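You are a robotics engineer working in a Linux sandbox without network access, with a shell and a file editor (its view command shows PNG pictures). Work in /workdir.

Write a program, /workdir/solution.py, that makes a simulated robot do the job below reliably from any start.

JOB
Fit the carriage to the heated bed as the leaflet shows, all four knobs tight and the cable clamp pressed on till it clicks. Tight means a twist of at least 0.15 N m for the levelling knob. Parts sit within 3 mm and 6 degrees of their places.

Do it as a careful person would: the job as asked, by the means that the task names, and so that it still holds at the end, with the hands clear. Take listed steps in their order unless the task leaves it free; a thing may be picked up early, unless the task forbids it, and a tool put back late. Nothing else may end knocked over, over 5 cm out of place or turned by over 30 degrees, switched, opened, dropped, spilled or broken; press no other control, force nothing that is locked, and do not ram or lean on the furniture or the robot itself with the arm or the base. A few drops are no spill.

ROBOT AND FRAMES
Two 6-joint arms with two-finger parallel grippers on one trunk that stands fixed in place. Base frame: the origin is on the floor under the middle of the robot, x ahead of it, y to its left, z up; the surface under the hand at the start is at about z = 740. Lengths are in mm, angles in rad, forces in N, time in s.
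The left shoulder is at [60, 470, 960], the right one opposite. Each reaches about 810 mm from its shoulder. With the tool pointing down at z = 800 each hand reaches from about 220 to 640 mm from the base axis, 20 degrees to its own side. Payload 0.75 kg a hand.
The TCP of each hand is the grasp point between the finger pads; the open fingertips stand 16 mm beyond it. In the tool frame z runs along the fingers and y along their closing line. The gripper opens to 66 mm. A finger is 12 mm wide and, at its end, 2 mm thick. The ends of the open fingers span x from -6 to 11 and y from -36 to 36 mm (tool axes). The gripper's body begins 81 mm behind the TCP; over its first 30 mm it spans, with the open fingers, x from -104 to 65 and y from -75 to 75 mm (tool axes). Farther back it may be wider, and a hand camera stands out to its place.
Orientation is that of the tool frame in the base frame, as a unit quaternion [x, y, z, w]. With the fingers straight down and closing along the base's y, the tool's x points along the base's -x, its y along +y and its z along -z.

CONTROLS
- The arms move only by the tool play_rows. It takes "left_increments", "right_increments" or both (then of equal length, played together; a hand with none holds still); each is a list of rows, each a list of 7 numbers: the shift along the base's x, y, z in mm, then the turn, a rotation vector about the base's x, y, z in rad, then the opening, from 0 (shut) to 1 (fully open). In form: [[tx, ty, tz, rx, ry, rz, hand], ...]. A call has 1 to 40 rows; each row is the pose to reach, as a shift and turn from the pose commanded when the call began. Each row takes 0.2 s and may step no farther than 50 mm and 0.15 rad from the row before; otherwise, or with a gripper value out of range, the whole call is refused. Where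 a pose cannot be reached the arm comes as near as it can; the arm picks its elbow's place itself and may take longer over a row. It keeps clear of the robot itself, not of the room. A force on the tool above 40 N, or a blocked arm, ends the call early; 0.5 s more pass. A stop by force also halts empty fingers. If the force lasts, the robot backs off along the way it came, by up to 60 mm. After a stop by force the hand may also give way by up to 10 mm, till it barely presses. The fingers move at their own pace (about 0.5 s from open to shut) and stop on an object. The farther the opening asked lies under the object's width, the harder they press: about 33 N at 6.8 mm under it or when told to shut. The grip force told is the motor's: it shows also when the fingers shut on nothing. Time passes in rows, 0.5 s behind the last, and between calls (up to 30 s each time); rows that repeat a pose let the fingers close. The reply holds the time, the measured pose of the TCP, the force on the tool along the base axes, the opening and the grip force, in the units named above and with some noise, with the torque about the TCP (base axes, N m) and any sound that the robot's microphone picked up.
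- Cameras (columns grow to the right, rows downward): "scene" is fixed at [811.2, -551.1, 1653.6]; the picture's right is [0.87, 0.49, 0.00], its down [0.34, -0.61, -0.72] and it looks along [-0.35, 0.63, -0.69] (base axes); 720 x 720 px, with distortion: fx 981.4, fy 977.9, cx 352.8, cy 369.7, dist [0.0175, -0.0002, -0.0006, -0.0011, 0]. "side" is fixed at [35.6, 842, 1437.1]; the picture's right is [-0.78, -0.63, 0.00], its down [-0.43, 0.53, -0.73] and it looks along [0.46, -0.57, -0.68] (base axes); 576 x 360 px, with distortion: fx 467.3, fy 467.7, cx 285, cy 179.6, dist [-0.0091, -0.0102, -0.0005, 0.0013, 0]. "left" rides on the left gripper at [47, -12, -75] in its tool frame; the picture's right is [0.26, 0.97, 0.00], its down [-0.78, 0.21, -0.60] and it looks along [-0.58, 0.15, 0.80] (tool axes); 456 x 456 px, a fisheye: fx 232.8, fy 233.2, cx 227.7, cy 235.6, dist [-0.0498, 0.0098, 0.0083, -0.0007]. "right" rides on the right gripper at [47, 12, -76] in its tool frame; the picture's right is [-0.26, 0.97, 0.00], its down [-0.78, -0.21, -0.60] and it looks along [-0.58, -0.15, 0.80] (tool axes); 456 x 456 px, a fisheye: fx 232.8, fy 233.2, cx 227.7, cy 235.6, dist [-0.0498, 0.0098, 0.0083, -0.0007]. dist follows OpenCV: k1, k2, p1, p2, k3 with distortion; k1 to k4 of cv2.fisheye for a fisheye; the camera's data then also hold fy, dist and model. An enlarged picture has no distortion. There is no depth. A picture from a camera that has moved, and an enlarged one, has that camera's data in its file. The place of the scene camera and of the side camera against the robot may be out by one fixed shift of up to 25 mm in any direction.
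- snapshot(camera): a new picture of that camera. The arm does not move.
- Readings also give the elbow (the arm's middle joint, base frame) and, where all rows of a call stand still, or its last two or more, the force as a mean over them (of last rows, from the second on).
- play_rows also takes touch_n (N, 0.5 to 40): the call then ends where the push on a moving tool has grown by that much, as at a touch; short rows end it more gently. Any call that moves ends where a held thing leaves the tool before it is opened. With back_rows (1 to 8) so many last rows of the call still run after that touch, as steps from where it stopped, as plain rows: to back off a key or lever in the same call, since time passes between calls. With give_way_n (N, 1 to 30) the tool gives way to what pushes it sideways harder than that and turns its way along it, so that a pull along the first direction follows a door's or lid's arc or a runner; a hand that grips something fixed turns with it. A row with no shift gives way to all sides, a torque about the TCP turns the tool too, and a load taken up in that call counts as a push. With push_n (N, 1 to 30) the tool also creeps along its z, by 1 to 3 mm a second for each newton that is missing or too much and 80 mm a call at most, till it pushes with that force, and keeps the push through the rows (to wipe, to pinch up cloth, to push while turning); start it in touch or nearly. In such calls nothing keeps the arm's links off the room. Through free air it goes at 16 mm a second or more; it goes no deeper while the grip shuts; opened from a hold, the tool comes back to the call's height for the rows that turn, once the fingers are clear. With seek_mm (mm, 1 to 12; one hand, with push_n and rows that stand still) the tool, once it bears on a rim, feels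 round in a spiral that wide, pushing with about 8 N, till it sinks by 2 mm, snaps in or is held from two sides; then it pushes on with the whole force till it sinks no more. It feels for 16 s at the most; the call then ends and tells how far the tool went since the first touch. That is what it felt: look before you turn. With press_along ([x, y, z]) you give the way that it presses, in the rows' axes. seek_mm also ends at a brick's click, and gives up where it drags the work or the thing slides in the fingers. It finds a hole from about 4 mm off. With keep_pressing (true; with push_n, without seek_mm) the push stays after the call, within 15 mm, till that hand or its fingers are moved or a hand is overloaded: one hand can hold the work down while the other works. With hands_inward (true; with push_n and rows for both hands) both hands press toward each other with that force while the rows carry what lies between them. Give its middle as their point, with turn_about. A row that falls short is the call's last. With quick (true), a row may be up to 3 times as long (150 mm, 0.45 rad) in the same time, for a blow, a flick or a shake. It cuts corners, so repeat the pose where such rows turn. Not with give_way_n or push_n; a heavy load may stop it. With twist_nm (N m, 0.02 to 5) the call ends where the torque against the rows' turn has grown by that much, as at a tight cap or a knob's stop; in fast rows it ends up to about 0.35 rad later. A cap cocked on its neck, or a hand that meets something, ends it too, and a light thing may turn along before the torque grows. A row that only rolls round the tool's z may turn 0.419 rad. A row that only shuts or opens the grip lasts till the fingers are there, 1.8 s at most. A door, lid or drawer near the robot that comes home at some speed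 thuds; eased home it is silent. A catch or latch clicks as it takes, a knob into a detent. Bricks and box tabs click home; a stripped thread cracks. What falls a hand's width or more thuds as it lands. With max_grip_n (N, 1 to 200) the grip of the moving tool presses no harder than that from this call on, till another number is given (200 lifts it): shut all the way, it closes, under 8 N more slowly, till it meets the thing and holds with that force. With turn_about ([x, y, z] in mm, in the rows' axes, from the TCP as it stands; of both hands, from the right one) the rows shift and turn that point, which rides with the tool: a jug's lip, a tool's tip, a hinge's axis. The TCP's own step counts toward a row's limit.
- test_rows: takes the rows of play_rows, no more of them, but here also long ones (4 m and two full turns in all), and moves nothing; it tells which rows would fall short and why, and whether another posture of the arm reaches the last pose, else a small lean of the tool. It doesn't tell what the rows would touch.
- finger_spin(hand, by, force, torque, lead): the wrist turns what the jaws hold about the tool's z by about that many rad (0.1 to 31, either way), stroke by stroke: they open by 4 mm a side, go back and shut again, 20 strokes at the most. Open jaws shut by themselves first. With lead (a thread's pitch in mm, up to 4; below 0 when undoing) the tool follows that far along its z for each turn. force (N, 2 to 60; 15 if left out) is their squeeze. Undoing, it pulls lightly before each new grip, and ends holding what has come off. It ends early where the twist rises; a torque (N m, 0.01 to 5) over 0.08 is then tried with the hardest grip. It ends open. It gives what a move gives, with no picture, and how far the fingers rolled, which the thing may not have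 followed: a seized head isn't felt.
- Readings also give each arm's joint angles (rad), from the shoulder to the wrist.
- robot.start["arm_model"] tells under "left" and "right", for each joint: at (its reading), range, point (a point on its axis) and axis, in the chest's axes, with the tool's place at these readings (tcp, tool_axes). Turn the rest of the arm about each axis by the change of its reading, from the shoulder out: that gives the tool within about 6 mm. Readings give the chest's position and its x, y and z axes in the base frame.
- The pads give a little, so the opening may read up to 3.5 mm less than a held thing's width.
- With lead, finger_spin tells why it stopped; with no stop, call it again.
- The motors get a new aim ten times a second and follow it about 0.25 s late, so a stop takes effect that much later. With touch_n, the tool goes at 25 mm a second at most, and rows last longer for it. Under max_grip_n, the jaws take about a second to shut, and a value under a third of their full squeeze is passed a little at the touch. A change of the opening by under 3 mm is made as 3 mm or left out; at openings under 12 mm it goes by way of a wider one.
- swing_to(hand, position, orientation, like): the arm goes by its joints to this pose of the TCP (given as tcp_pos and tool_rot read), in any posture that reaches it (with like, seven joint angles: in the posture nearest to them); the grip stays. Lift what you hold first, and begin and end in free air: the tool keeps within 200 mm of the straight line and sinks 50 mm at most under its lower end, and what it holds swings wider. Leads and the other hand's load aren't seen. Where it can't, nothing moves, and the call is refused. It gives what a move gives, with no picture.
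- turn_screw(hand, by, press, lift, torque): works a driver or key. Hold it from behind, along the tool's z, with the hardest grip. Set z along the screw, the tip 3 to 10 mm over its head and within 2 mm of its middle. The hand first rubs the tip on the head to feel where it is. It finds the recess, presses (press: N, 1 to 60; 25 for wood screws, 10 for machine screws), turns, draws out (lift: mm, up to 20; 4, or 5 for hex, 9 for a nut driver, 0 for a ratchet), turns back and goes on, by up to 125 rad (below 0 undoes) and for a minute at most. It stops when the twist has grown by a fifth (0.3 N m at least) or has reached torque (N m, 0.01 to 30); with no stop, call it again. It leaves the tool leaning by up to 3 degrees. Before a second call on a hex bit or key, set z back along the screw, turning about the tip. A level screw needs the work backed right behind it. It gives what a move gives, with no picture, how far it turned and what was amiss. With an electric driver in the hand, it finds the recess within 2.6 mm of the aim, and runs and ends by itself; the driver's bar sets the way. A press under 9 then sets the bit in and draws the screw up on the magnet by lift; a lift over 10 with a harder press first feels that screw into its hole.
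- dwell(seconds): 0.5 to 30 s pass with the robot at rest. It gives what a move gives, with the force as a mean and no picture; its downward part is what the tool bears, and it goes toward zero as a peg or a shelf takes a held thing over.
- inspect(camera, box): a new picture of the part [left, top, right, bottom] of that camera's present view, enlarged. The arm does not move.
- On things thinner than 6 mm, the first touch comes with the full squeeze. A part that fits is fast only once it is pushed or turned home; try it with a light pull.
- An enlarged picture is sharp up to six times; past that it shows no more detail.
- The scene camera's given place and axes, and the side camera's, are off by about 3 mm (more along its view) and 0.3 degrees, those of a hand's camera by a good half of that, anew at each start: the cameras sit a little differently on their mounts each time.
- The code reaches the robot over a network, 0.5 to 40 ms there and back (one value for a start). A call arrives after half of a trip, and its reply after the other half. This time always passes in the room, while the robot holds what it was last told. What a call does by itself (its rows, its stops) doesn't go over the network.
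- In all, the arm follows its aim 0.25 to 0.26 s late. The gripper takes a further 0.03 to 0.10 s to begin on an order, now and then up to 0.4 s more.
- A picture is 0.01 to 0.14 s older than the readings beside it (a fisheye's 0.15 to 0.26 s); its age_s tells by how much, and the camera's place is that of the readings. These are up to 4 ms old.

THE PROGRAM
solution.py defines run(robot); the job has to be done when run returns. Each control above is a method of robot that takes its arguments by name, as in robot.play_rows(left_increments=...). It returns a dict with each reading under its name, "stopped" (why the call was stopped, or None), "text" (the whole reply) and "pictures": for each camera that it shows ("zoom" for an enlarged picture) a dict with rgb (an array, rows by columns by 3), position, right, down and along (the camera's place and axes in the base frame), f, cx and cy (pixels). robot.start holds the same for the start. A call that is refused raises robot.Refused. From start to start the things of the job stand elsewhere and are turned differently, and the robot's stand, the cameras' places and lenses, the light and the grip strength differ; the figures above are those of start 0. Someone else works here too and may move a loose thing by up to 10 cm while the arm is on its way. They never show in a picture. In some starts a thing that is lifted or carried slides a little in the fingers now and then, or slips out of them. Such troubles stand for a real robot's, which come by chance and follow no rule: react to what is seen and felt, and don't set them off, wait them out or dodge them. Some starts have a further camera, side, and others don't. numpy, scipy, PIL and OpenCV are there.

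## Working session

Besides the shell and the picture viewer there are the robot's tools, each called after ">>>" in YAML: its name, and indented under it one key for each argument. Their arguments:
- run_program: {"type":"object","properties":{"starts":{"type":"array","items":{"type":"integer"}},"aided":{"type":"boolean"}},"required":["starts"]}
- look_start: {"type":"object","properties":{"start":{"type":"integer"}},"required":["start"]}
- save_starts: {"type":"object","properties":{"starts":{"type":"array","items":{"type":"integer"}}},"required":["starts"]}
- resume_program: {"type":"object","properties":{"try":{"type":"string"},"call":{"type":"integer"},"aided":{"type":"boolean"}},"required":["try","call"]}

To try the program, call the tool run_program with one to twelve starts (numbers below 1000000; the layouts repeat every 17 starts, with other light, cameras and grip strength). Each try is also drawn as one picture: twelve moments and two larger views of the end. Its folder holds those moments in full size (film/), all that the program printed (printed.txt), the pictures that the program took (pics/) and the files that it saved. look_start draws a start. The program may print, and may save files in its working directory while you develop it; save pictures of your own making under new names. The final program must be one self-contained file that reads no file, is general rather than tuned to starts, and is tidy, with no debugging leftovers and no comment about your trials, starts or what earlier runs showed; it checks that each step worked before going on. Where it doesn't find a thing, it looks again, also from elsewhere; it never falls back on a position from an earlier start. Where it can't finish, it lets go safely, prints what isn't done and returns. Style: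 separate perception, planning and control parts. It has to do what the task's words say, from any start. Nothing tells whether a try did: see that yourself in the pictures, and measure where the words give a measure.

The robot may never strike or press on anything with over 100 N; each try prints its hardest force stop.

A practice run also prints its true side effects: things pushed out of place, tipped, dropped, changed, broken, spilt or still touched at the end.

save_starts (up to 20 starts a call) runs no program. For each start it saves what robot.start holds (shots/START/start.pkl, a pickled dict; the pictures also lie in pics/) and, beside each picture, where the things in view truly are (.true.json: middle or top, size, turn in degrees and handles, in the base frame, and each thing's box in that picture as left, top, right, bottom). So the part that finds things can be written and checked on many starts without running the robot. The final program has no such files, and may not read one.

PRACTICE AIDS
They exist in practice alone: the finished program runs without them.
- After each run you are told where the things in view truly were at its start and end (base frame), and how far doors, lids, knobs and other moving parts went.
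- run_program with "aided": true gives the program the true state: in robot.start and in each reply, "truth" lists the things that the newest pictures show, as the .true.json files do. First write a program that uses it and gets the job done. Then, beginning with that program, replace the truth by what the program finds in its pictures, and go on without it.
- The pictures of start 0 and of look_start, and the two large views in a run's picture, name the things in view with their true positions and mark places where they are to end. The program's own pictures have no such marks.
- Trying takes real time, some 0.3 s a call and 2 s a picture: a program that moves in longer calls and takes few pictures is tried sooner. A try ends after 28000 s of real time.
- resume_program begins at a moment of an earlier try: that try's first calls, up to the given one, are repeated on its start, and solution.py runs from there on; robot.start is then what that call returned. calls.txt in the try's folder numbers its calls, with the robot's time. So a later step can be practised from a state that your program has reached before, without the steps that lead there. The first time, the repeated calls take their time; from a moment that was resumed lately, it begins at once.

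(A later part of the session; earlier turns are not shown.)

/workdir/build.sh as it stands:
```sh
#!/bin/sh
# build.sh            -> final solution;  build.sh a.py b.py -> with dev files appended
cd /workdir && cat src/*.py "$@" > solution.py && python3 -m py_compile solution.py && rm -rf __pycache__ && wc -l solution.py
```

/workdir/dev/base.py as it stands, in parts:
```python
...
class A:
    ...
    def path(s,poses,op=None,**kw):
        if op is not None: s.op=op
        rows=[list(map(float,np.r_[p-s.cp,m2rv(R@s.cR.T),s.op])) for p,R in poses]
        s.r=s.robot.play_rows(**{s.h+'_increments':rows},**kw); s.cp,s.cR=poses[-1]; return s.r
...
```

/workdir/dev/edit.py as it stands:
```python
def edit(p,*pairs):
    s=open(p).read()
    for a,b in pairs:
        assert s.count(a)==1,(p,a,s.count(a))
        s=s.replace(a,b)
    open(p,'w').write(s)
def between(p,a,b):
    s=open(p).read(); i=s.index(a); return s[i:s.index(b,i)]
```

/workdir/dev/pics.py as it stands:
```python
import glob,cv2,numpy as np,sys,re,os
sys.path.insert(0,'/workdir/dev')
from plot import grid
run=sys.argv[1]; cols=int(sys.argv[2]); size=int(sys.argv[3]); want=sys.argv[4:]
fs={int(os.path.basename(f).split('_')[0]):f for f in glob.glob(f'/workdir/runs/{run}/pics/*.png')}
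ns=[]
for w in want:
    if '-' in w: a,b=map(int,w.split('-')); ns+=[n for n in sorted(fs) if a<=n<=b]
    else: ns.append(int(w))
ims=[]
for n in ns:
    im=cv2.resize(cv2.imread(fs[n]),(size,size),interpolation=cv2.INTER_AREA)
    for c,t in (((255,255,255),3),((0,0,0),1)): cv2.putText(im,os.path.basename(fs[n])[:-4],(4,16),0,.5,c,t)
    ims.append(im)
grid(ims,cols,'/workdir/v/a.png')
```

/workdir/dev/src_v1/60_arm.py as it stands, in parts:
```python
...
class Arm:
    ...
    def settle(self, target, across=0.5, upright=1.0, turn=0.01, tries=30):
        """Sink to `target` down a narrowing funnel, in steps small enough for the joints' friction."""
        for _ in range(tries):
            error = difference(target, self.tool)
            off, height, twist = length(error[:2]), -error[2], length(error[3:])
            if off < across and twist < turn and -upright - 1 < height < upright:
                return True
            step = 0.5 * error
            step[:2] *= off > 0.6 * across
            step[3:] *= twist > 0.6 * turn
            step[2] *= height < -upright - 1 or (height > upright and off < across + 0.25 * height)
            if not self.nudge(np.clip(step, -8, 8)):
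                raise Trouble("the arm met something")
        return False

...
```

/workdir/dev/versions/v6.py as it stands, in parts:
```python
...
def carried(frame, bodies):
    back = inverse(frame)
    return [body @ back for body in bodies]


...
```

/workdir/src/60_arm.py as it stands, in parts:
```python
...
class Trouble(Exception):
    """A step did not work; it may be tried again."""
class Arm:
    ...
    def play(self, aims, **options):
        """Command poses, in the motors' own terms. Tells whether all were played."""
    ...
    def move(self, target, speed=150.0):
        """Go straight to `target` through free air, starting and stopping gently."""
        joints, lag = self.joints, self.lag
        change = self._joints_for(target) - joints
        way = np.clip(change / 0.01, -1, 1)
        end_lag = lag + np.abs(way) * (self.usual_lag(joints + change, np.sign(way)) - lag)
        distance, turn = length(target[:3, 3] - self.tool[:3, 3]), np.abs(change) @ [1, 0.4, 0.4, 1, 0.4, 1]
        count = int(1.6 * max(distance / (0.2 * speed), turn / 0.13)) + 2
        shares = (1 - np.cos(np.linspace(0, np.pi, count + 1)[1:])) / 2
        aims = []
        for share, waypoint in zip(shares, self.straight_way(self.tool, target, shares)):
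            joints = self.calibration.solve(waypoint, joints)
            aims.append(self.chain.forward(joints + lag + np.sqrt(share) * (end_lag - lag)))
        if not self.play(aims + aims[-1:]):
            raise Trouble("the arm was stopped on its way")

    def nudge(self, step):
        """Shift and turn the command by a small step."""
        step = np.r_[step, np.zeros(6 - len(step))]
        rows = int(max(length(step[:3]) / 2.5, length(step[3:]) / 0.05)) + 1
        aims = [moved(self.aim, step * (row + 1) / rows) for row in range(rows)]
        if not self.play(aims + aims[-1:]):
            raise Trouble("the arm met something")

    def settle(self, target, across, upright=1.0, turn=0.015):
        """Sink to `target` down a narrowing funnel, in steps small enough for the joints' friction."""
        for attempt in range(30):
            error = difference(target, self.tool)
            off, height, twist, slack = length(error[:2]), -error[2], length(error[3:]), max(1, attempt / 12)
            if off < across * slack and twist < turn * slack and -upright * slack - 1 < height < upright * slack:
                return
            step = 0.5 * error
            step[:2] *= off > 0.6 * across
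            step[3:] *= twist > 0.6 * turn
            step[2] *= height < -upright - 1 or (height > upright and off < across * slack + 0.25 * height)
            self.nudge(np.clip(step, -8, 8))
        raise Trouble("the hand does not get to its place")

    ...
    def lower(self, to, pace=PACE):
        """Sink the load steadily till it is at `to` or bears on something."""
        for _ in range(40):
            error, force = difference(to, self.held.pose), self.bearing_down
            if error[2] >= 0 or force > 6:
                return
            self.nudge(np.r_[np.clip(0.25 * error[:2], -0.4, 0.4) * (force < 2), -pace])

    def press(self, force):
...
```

View /workdir/v/b.png

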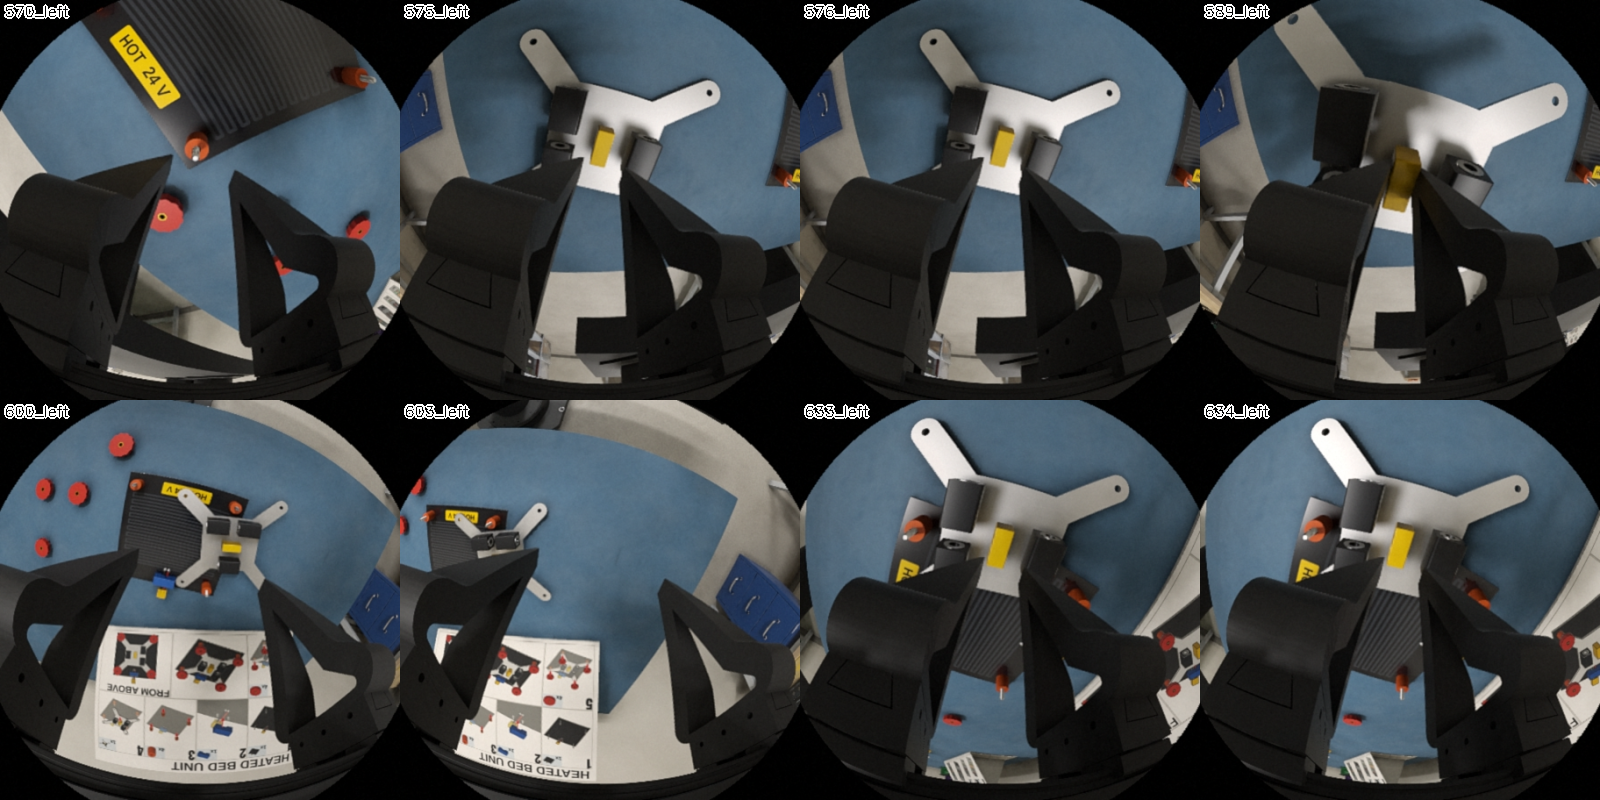

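View /workdir/v/c.png

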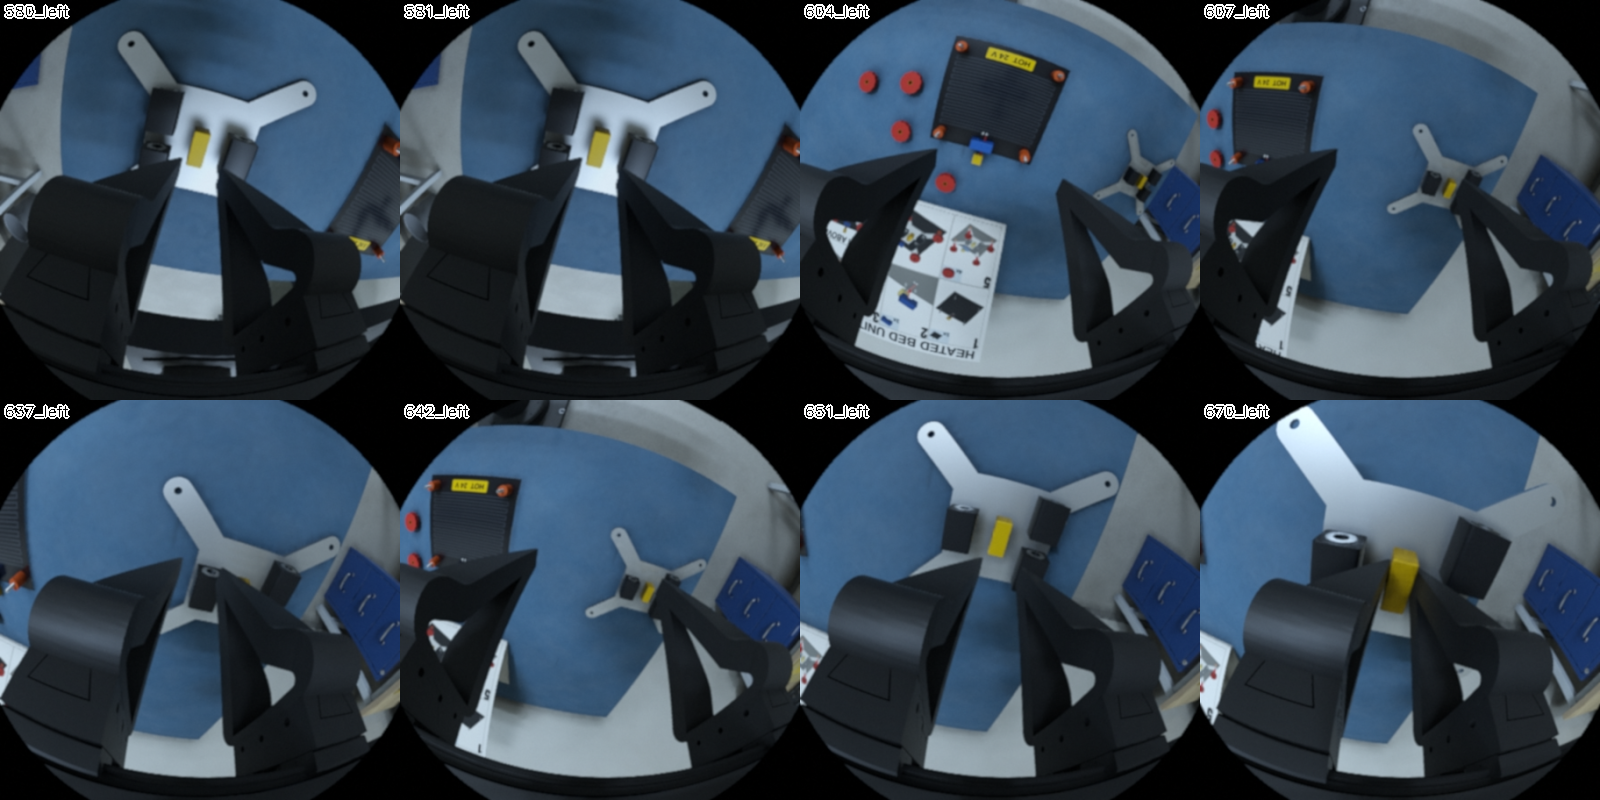

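View /workdir/v/d.png

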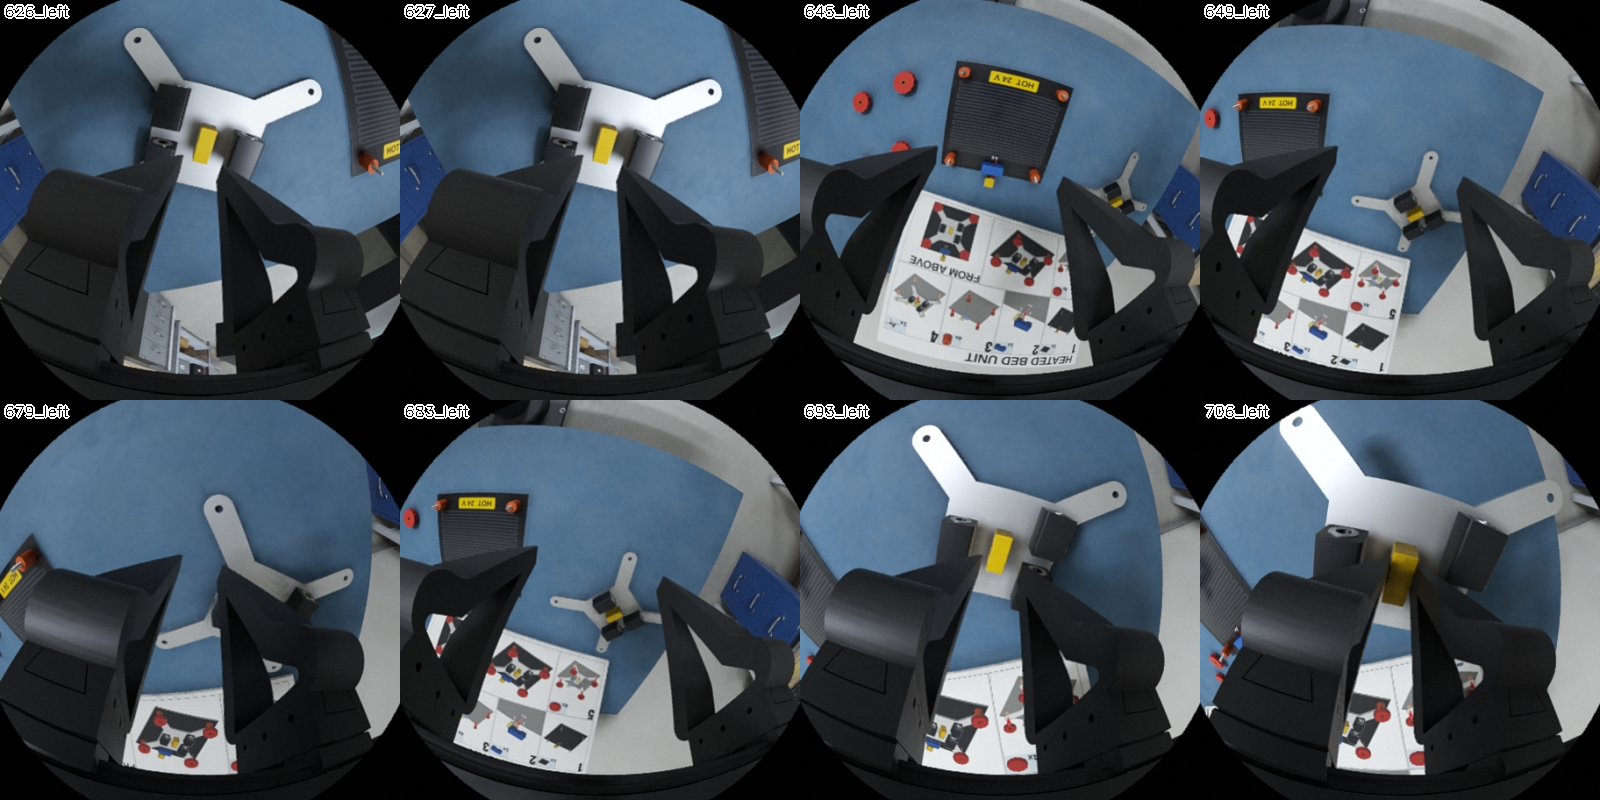

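```bash
cd /workdir && python3 dev/pics.py 057_start158 4 400 673 681 701 705 719 720 767 770 800 801 817 820 850 861 864 871 && cp v/a.png v/b.png; sed -n 600,790p runs/057_start158/calls.txt | awk '{printf "%s:%s:%s  ",$1,$2,$4} END{print ""}'
```

```text
600:739.1:dwell  601:739.1:snapshot  602:747.5:play_rows  603:748.5:dwell  604:748.5:snapshot  605:748.6:snapshot  606:749.7:play_rows  607:751.5:play_rows  608:753.0:play_rows  609:754.5:play_rows  610:755.6:play_rows  611:756.5:play_rows  612:757.4:play_rows  613:758.4:play_rows  614:759.3:play_rows  615:760.2:play_rows  616:761.1:play_rows  617:762.0:play_rows  618:762.9:play_rows  619:764.2:play_rows  620:766.0:play_rows  621:767.0:dwell  622:767.0:snapshot  623:772.0:play_rows  624:773.0:dwell  625:773.0:snapshot  626:773.1:snapshot  627:774.7:play_rows  628:776.2:play_rows  629:777.5:play_rows  630:778.6:play_rows  631:779.5:play_rows  632:780.5:dwell  633:780.5:snapshot  634:780.6:snapshot  635:781.4:swing_to  636:782.1:swing_to  637:782.8:swing_to  638:783.5:swing_to  639:784.2:swing_to  640:784.9:swing_to  641:785.6:swing_to  642:786.4:swing_to  643:787.1:swing_to  644:787.8:swing_to  645:788.5:swing_to  646:789.2:swing_to  647:789.9:swing_to  648:790.6:swing_to  649:791.4:swing_to  650:792.1:swing_to  651:792.8:swing_to  652:793.8:dwell  653:793.8:snapshot  654:793.8:snapshot  655:795.2:play_rows  656:796.2:dwell  657:796.2:snapshot  658:796.3:snapshot  659:796.3:snapshot  660:797.7:play_rows  661:799.0:play_rows  662:800.4:play_rows  663:801.7:play_rows  664:802.8:play_rows  665:803.7:play_rows  666:804.6:play_rows  667:805.5:play_rows  668:806.4:play_rows  669:807.4:dwell  670:807.4:snapshot  671:807.5:snapshot  672:808.3:swing_to  673:809.0:swing_to  674:809.7:swing_to  675:810.4:swing_to  676:811.1:swing_to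  677:811.9:swing_to  678:812.6:swing_to  679:813.3:swing_to  680:814.0:swing_to  681:814.7:swing_to  682:815.4:swing_to  683:816.1:swing_to  684:816.9:swing_to  685:817.6:swing_to  686:818.3:swing_to  687:819.0:swing_to  688:819.7:swing_to  689:820.5:swing_to  690:821.2:swing_to  691:821.9:swing_to  692:822.6:swing_to  693:823.5:play_rows  694:824.4:play_rows  695:825.3:play_rows  696:826.2:play_rows  697:827.2:play_rows  698:828.1:play_rows  699:829.0:play_rows  700:830.3:play_rows  701:831.0:swing_to  702:832.7:play_rows  703:837.1:play_rows  704:838.6:play_rows  705:839.5:play_rows  706:840.4:play_rows  707:841.3:play_rows  708:842.2:play_rows  709:843.1:play_rows  710:844.1:play_rows  711:845.0:play_rows  712:845.7:swing_to  713:847.0:play_rows  714:848.6:play_rows  715:853.3:play_rows  716:854.3:dwell  717:854.3:snapshot  718:858.7:play_rows  719:859.7:dwell  720:859.7:snapshot  721:865.4:play_rows  722:866.4:dwell  723:866.4:snapshot  724:870.4:play_rows  725:871.4:dwell  726:871.4:snapshot  727:876.6:play_rows  728:877.6:dwell  729:877.6:snapshot  730:877.6:snapshot  731:877.8:snapshot  732:879.5:play_rows  733:880.5:dwell  734:880.5:snapshot  735:880.6:snapshot  736:880.8:snapshot  737:884.9:play_rows  738:885.9:dwell  739:885.9:snapshot  740:886.0:snapshot  741:886.2:snapshot  742:893.3:play_rows  743:894.3:dwell  744:894.3:snapshot  745:894.4:snapshot  746:894.5:snapshot  747:899.1:play_rows  748:900.1:dwell  749:900.1:snapshot  750:900.1:snapshot  751:901.9:play_rows  752:903.4:play_rows  753:904.7:play_rows  754:905.8:play_rows  755:906.8:play_rows  756:907.7:play_rows  757:908.6:play_rows  758:909.9:play_rows  759:912.0:play_rows  760:912.7:swing_to  761:913.4:swing_to  762:914.7:play_rows  763:915.9:play_rows  764:920.8:play_rows  765:921.8:dwell  766:921.8:snapshot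  767:926.4:play_rows  768:927.4:dwell  769:927.4:snapshot  770:934.4:play_rows  771:935.4:dwell  772:935.4:snapshot  773:939.5:play_rows  774:940.5:dwell  775:940.5:snapshot  776:945.6:play_rows  777:946.6:dwell  778:946.6:snapshot  779:946.7:snapshot  780:946.9:snapshot  781:948.6:play_rows  782:949.6:dwell  783:949.6:snapshot  784:949.7:snapshot  785:949.8:snapshot  786:953.9:play_rows  787:954.9:dwell  788:954.9:snapshot  789:955.0:snapshot  790:955.2:snapshot  
```

View /workdir/v/b.png

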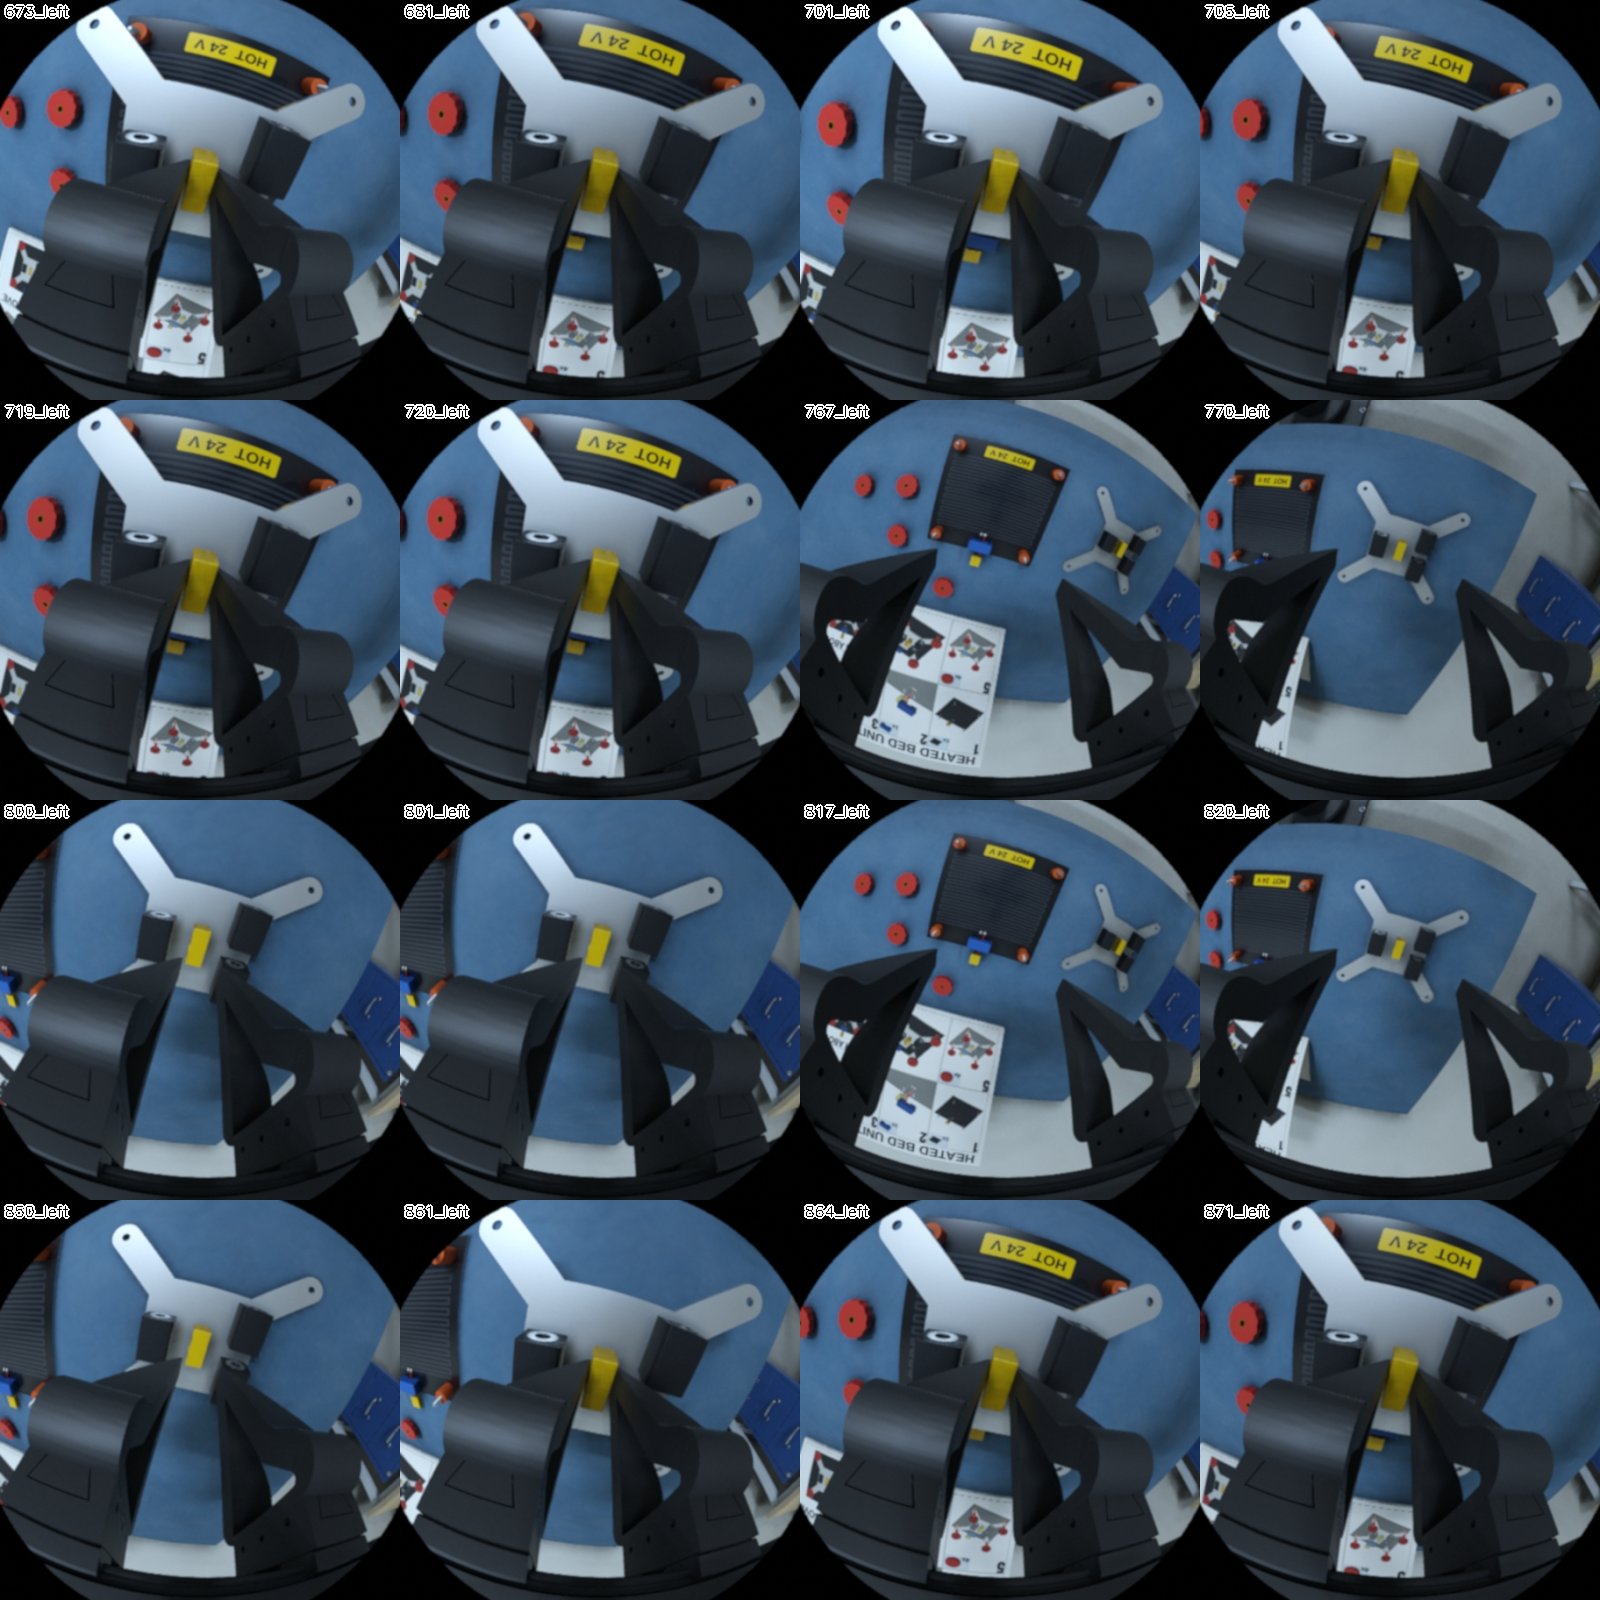

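```bash
cd /workdir && cat > solution.py <<'EOF'
def run(robot):
    print(robot.start["stopped"])
    print(robot.start["text"])
    robot.snapshot(camera="left")
    robot.snapshot(camera="scene")
EOF
sed -n 535,575p runs/057_start167/calls.txt | awk '{printf "%s:%s:%s  ",$1,$2,$4} END{print ""}'
```

```text
535:658.5:play_rows  536:659.6:play_rows  537:660.5:play_rows  538:661.5:play_rows  539:662.4:play_rows  540:663.3:play_rows  541:664.6:play_rows  542:666.4:play_rows  543:667.4:dwell  544:667.4:snapshot  545:676.0:play_rows  546:679.3:play_rows  547:680.1:swing_to  548:680.8:swing_to  549:683.0:play_rows  550:684.1:play_rows  551:685.2:play_rows  552:691.8:play_rows  553:692.8:dwell  554:692.8:snapshot  555:697.5:play_rows  556:698.5:dwell  557:698.5:snapshot  558:704.2:play_rows  559:705.2:dwell  560:705.3:snapshot  561:710.8:play_rows  562:711.8:dwell  563:711.8:snapshot  564:716.6:play_rows  565:717.6:dwell  566:717.6:snapshot  567:717.7:snapshot  568:717.9:snapshot  569:719.6:play_rows  570:720.6:dwell  571:720.7:snapshot  572:720.8:snapshot  573:721.0:snapshot  574:725.1:play_rows  575:726.1:dwell  
```

>>> resume_program:
  try: "057_start158"
  call: 700
  aided: true

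```text
start 158: the program ran to its end; ended at 830 s after 2 calls; force stops 1, the hardest at 40 N; side effects: hb carriage is still touched; picture: runs/058_start158/film.png
truly, at the start (base frame, mm): heated bed middle [443.0, 281.0, 758.0], turned -92.0 degrees; bed carriage middle [427.0, 555.0, 752.0], turned -91.0 degrees; silicone spacer middle [334.0, 125.0, 749.0], turned -115.0 degrees; silicone spacer middle [336.0, 70.0, 749.0], turned -125.0 degrees; silicone spacer middle [402.0, -9.0, 749.0], turned -102.0 degrees; silicone spacer middle [303.0, 6.0, 749.0], turned -80.0 degrees; cable clamp middle [444.0, -44.0, 747.0], turned -107.0 degrees; levelling knob middle [423.0, 143.0, 747.0], turned -82.0 degrees; levelling knob middle [426.0, 55.0, 747.0], turned -57.0 degrees; levelling knob middle [595.0, 231.0, 747.0], turned -110.0 degrees; levelling knob middle [511.0, 135.0, 747.0], turned -85.0 degrees; terminal block middle [370.0, -280.0, 750.0], turned -90.0 degrees; leaflet middle [752.0, 155.0, 873.0], turned -93.0 degrees; plug-in relay middle [370.0, -335.0, 751.0], turned -90.0 degrees; plug-in relay middle [370.0, -390.0, 751.0], turned -90.0 degrees
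truly, at the end (base frame, mm): heated bed middle [441.0, 280.0, 758.0], turned -93.0 degrees; bed carriage middle [428.0, 282.0, 774.0], turned -92.0 degrees; silicone spacer middle [497.0, 206.0, 752.0], turned -123.0 degrees; silicone spacer middle [360.0, 356.0, 752.0], turned 50.0 degrees; silicone spacer middle [504.0, 349.0, 752.0], turned 21.0 degrees; silicone spacer middle [354.0, 212.0, 752.0], turned 100.0 degrees; cable clamp middle [506.0, 277.0, 750.0], turned -93.0 degrees; levelling knob middle [423.0, 143.0, 747.0], turned -82.0 degrees; levelling knob middle [426.0, 55.0, 747.0], turned -57.0 degrees; levelling knob middle [595.0, 231.0, 747.0], turned -110.0 degrees; levelling knob middle [511.0, 135.0, 747.0], turned -85.0 degrees; plug-in relay middle [370.0, -390.0, 751.0], turned -90.0 degrees; plug-in relay middle [370.0, -335.0, 751.0], turned -90.0 degrees; terminal block middle [370.0, -280.0, 750.0], turned -90.0 degrees; leaflet middle [752.0, 155.0, 873.0], turned -93.0 degrees; main board middle [490.0, -370.0, 752.0], turned -90.0 degrees
stopped in row 2 (left hand): the force on the tool passed its limit at 40 N (the readings are from after the stop); the commanded pose is now the measured one
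clock: 830.3
left_tcp_pos: [431.7, 278.7, 782.4]
left_tool_rot: [0.018, 1.0, 0.009, -0.023]
left_ft_force: [-3.4, 1.3, -3.7]
left_ft_torque: [-0.34, -0.56, -0.07]
left_grip_width: 11.8
left_grasp_force: 24.8
left_joint angles: [0.473, 0.55, 0.0, 1.765, 0.005, 0.88, 0.433]
left_elbow: [245.1, 375.1, 1185.1]
right_tcp_pos: [268.8, -394.1, 1021.7]
right_tool_rot: [0.038, 0.998, 0.029, -0.032]
right_ft_force: [-0.1, 0.3, -0.8]
right_ft_torque: [0.0, 0.01, 0.0]
right_grip_width: 51.4
right_grasp_force: 0.1
right_joint angles: [0.283, -0.419, 0.0, 2.115, 0.075, 1.489, 0.349]
right_elbow: [-5.1, -488.7, 1258.1]
left joints allow a turn about the tool's z of: [3.491, -2.618]
chest position: [0.3, 0.1, 960.1]
chest axes: [[1.0, 0.0, 0.0], [0.0, 1.0, 0.0], [0.0, 0.0, 1.0]]
stops so far: 1, the hardest at 40 N
stopped in row 2 (left hand): the force on the tool passed its limit at 40 N (the readings are from after the stop); the commanded pose is now the measured one
```

>>> resume_program:
  try: "057_start158"
  call: 759
  aided: true

```text
start 158: the program ran to its end; ended at 912 s after 2 calls; force stops 1, the hardest at 40 N; side effects: hb carriage is still touched; picture: runs/059_start158/film.png
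truly, at the start (base frame, mm): heated bed middle [443.0, 281.0, 758.0], turned -92.0 degrees; bed carriage middle [427.0, 555.0, 752.0], turned -91.0 degrees; silicone spacer middle [334.0, 125.0, 749.0], turned -115.0 degrees; silicone spacer middle [336.0, 70.0, 749.0], turned -125.0 degrees; silicone spacer middle [402.0, -9.0, 749.0], turned -102.0 degrees; silicone spacer middle [303.0, 6.0, 749.0], turned -80.0 degrees; cable clamp middle [444.0, -44.0, 747.0], turned -107.0 degrees; levelling knob middle [423.0, 143.0, 747.0], turned -82.0 degrees; levelling knob middle [426.0, 55.0, 747.0], turned -57.0 degrees; levelling knob middle [595.0, 231.0, 747.0], turned -110.0 degrees; levelling knob middle [511.0, 135.0, 747.0], turned -85.0 degrees; terminal block middle [370.0, -280.0, 750.0], turned -90.0 degrees; leaflet middle [752.0, 155.0, 873.0], turned -93.0 degrees; plug-in relay middle [370.0, -335.0, 751.0], turned -90.0 degrees; plug-in relay middle [370.0, -390.0, 751.0], turned -90.0 degrees
truly, at the end (base frame, mm): heated bed middle [438.0, 282.0, 758.0], turned -93.0 degrees; bed carriage middle [425.0, 508.0, 808.0], turned -92.0 degrees; silicone spacer middle [493.0, 208.0, 752.0], turned -123.0 degrees; silicone spacer middle [357.0, 358.0, 752.0], turned 50.0 degrees; silicone spacer middle [500.0, 351.0, 752.0], turned 21.0 degrees; silicone spacer middle [350.0, 214.0, 752.0], turned 100.0 degrees; cable clamp middle [503.0, 279.0, 750.0], turned -93.0 degrees; levelling knob middle [423.0, 143.0, 747.0], turned -82.0 degrees; levelling knob middle [426.0, 55.0, 747.0], turned -57.0 degrees; levelling knob middle [595.0, 231.0, 747.0], turned -110.0 degrees; levelling knob middle [511.0, 135.0, 747.0], turned -85.0 degrees; plug-in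 relay middle [370.0, -390.0, 751.0], turned -90.0 degrees; plug-in relay middle [370.0, -335.0, 751.0], turned -90.0 degrees; terminal block middle [370.0, -280.0, 750.0], turned -90.0 degrees; main board middle [490.0, -370.0, 752.0], turned -90.0 degrees; controller casing middle [490.0, -530.0, 769.0], turned -90.0 degrees
None
clock: 911.6
left_tcp_pos: [424.8, 508.2, 823.5]
left_tool_rot: [0.016, 1.0, 0.013, 0.005]
left_ft_force: [-1.1, -0.8, -12.5]
left_ft_torque: [0.07, -0.44, -0.09]
left_grip_width: 11.5
left_grasp_force: 24.8
left_joint angles: [-0.091, 0.3, 0.0, 2.025, -0.033, 0.803, -0.099]
left_elbow: [205.1, 483.1, 1229.1]
right_tcp_pos: [268.8, -394.1, 1021.7]
right_tool_rot: [0.038, 0.998, 0.029, -0.032]
right_ft_force: [-0.1, 0.3, -0.8]
right_ft_torque: [0.0, 0.01, 0.0]
right_grip_width: 51.4
right_grasp_force: 0.1
right_joint angles: [0.283, -0.419, 0.0, 2.115, 0.075, 1.489, 0.349]
right_elbow: [-5.1, -488.7, 1258.1]
left joints allow a turn about the tool's z of: [2.967, -3.142]
chest position: [0.3, 0.1, 960.1]
chest axes: [[1.0, 0.0, 0.0], [0.0, 1.0, 0.0], [0.0, 0.0, 1.0]]
stops so far: 1, the hardest at 40 N
```

>>> resume_program:
  try: "057_start167"
  call: 546
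  aided: true

```text
start 167: the program ran to its end; ended at 679 s after 2 calls; force stops 0; side effects: none; picture: runs/060_start167/film.png
truly, at the start (base frame, mm): heated bed middle [488.0, 266.0, 758.0], turned -91.0 degrees; bed carriage middle [434.0, 550.0, 752.0], turned -108.0 degrees; silicone spacer middle [287.0, 135.0, 749.0], turned -95.0 degrees; silicone spacer middle [393.0, 145.0, 749.0], turned -102.0 degrees; silicone spacer middle [366.0, 1.0, 749.0], turned -59.0 degrees; silicone spacer middle [307.0, 86.0, 749.0], turned -109.0 degrees; cable clamp middle [530.0, -53.0, 747.0], turned -113.0 degrees; levelling knob middle [345.0, 156.0, 747.0], turned -77.0 degrees; levelling knob middle [419.0, 15.0, 747.0], turned -90.0 degrees; levelling knob middle [426.0, 94.0, 747.0], turned -105.0 degrees; levelling knob middle [533.0, 9.0, 747.0], turned -102.0 degrees; terminal block middle [370.0, -280.0, 750.0], turned -90.0 degrees; plug-in relay middle [370.0, -335.0, 751.0], turned -90.0 degrees; plug-in relay middle [370.0, -390.0, 751.0], turned -90.0 degrees; main board middle [490.0, -370.0, 752.0], turned -90.0 degrees
truly, at the end (base frame, mm): heated bed middle [490.0, 265.0, 758.0], turned -91.0 degrees; bed carriage middle [466.0, 351.0, 755.0], turned 11.0 degrees; silicone spacer middle [407.0, 339.0, 752.0], turned 74.0 degrees; silicone spacer middle [549.0, 192.0, 752.0], turned -158.0 degrees; silicone spacer middle [405.0, 194.0, 752.0], turned 111.0 degrees; silicone spacer middle [551.0, 337.0, 752.0], turned 157.0 degrees; cable clamp middle [555.0, 265.0, 750.0], turned -91.0 degrees; levelling knob middle [345.0, 156.0, 747.0], turned -77.0 degrees; levelling knob middle [419.0, 15.0, 747.0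], turned -90.0 degrees; levelling knob middle [426.0, 94.0, 747.0], turned -105.0 degrees; levelling knob middle [533.0, 9.0, 747.0], turned -102.0 degrees; leaflet middle [749.0, 371.0, 873.0], turned -77.0 degrees; plug-in relay middle [370.0, -390.0, 751.0], turned -90.0 degrees; plug-in relay middle [370.0, -335.0, 751.0], turned -90.0 degrees; terminal block middle [370.0, -280.0, 750.0], turned -90.0 degrees; main board middle [490.0, -370.0, 752.0], turned -90.0 degrees
stopped in row 12 (left hand): the held thing left the tool; the commanded pose is now the measured one
clock: 679.3
left_tcp_pos: [470.0, 341.3, 828.6]
left_tool_rot: [0.687, 0.727, -0.009, -0.011]
left_ft_force: [4.0, -1.5, 0.4]
left_ft_torque: [0.2, 0.36, -0.05]
left_grip_width: 0.0
left_grasp_force: 16.0
left_joint angles: [0.302, 0.471, 0.0, 1.71, 0.007, 0.988, -1.218]
left_elbow: [241.1, 414.1, 1200.1]
right_tcp_pos: [253.4, -400.0, 1022.7]
right_tool_rot: [-0.038, 0.999, 0.0, -0.006]
right_ft_force: [0.1, -0.4, -0.5]
right_ft_torque: [-0.03, 0.01, -0.02]
right_grip_width: 30.7
right_grasp_force: 0.0
right_joint angles: [0.344, -0.496, 0.0, 2.166, 0.003, 1.485, 0.267]
right_elbow: [-25.0, -500.9, 1252.0]
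left joints allow a turn about the tool's z of: [1.745, -4.189]
chest position: [0.1, -0.0, 960.0]
chest axes: [[1.0, 0.0, 0.0], [0.0, 1.0, 0.0], [0.0, 0.0, 1.0]]
stopped in row 12 (left hand): the held thing left the tool; the commanded pose is now the measured one
```

```bash
cd /workdir && python3 - <<'EOF'
import sys
sys.path.insert(0,'dev')
from edit import edit
edit('src/60_arm.py',
('''        """Shift and turn the command by a small step."""
''','''        """Shift and turn the command by a small step. Tells whether nothing stopped the arm."""
'''),
('''        if not self.play(aims + aims[-1:]):
            raise Trouble("the arm met something")
''','''        return self.play(aims + aims[-1:])
'''),
('''            self.nudge(np.clip(step, -8, 8))
''','''            if not self.nudge(np.clip(step, -8, 8)):
                raise Trouble("the arm met something")
'''),
('''            if error[2] >= 0 or force > 6:
                return
            self.nudge(np.r_[np.clip(0.25 * error[:2], -0.4, 0.4) * (force < 2), -pace])
''','''            step = np.r_[np.clip(0.25 * error[:2], -0.4, 0.4) * (force < 2), -pace]
            if error[2] >= 0 or force > 6 or not self.nudge(step):
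                return
'''))
EOF
grep -n "nudge" src/*.py; ./build.sh; diff dev/versions/v6.py solution.py; cp solution.py dev/versions/v7.py; md5sum solution.py; python3 -m pyflakes solution.py 2>&1 | head
```

```text
src/60_arm.py:169:    def nudge(self, step):
src/60_arm.py:187:            if not self.nudge(np.clip(step, -8, 8)):
src/60_arm.py:229:            if error[2] >= 0 or force > 6 or not self.nudge(step):
1833 solution.py
1288c1288
<         """Shift and turn the command by a small step."""
---
>         """Shift and turn the command by a small step. Tells whether nothing stopped the arm."""
1292,1293c1292
<         if not self.play(aims + aims[-1:]):
<             raise Trouble("the arm met something")
---
>         return self.play(aims + aims[-1:])
1306c1305,1306
<             self.nudge(np.clip(step, -8, 8))
---
>             if not self.nudge(np.clip(step, -8, 8)):
>                 raise Trouble("the arm met something")
1346c1346,1347
<             if error[2] >= 0 or force > 6:
---
>             step = np.r_[np.clip(0.25 * error[:2], -0.4, 0.4) * (force < 2), -pace]
>             if error[2] >= 0 or force > 6 or not self.nudge(step):
1348d1348
<             self.nudge(np.r_[np.clip(0.25 * error[:2], -0.4, 0.4) * (force < 2), -pace])
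239ef2159c52f93076492fa4f231f472  solution.py
python3.13: No module named pyflakes
```

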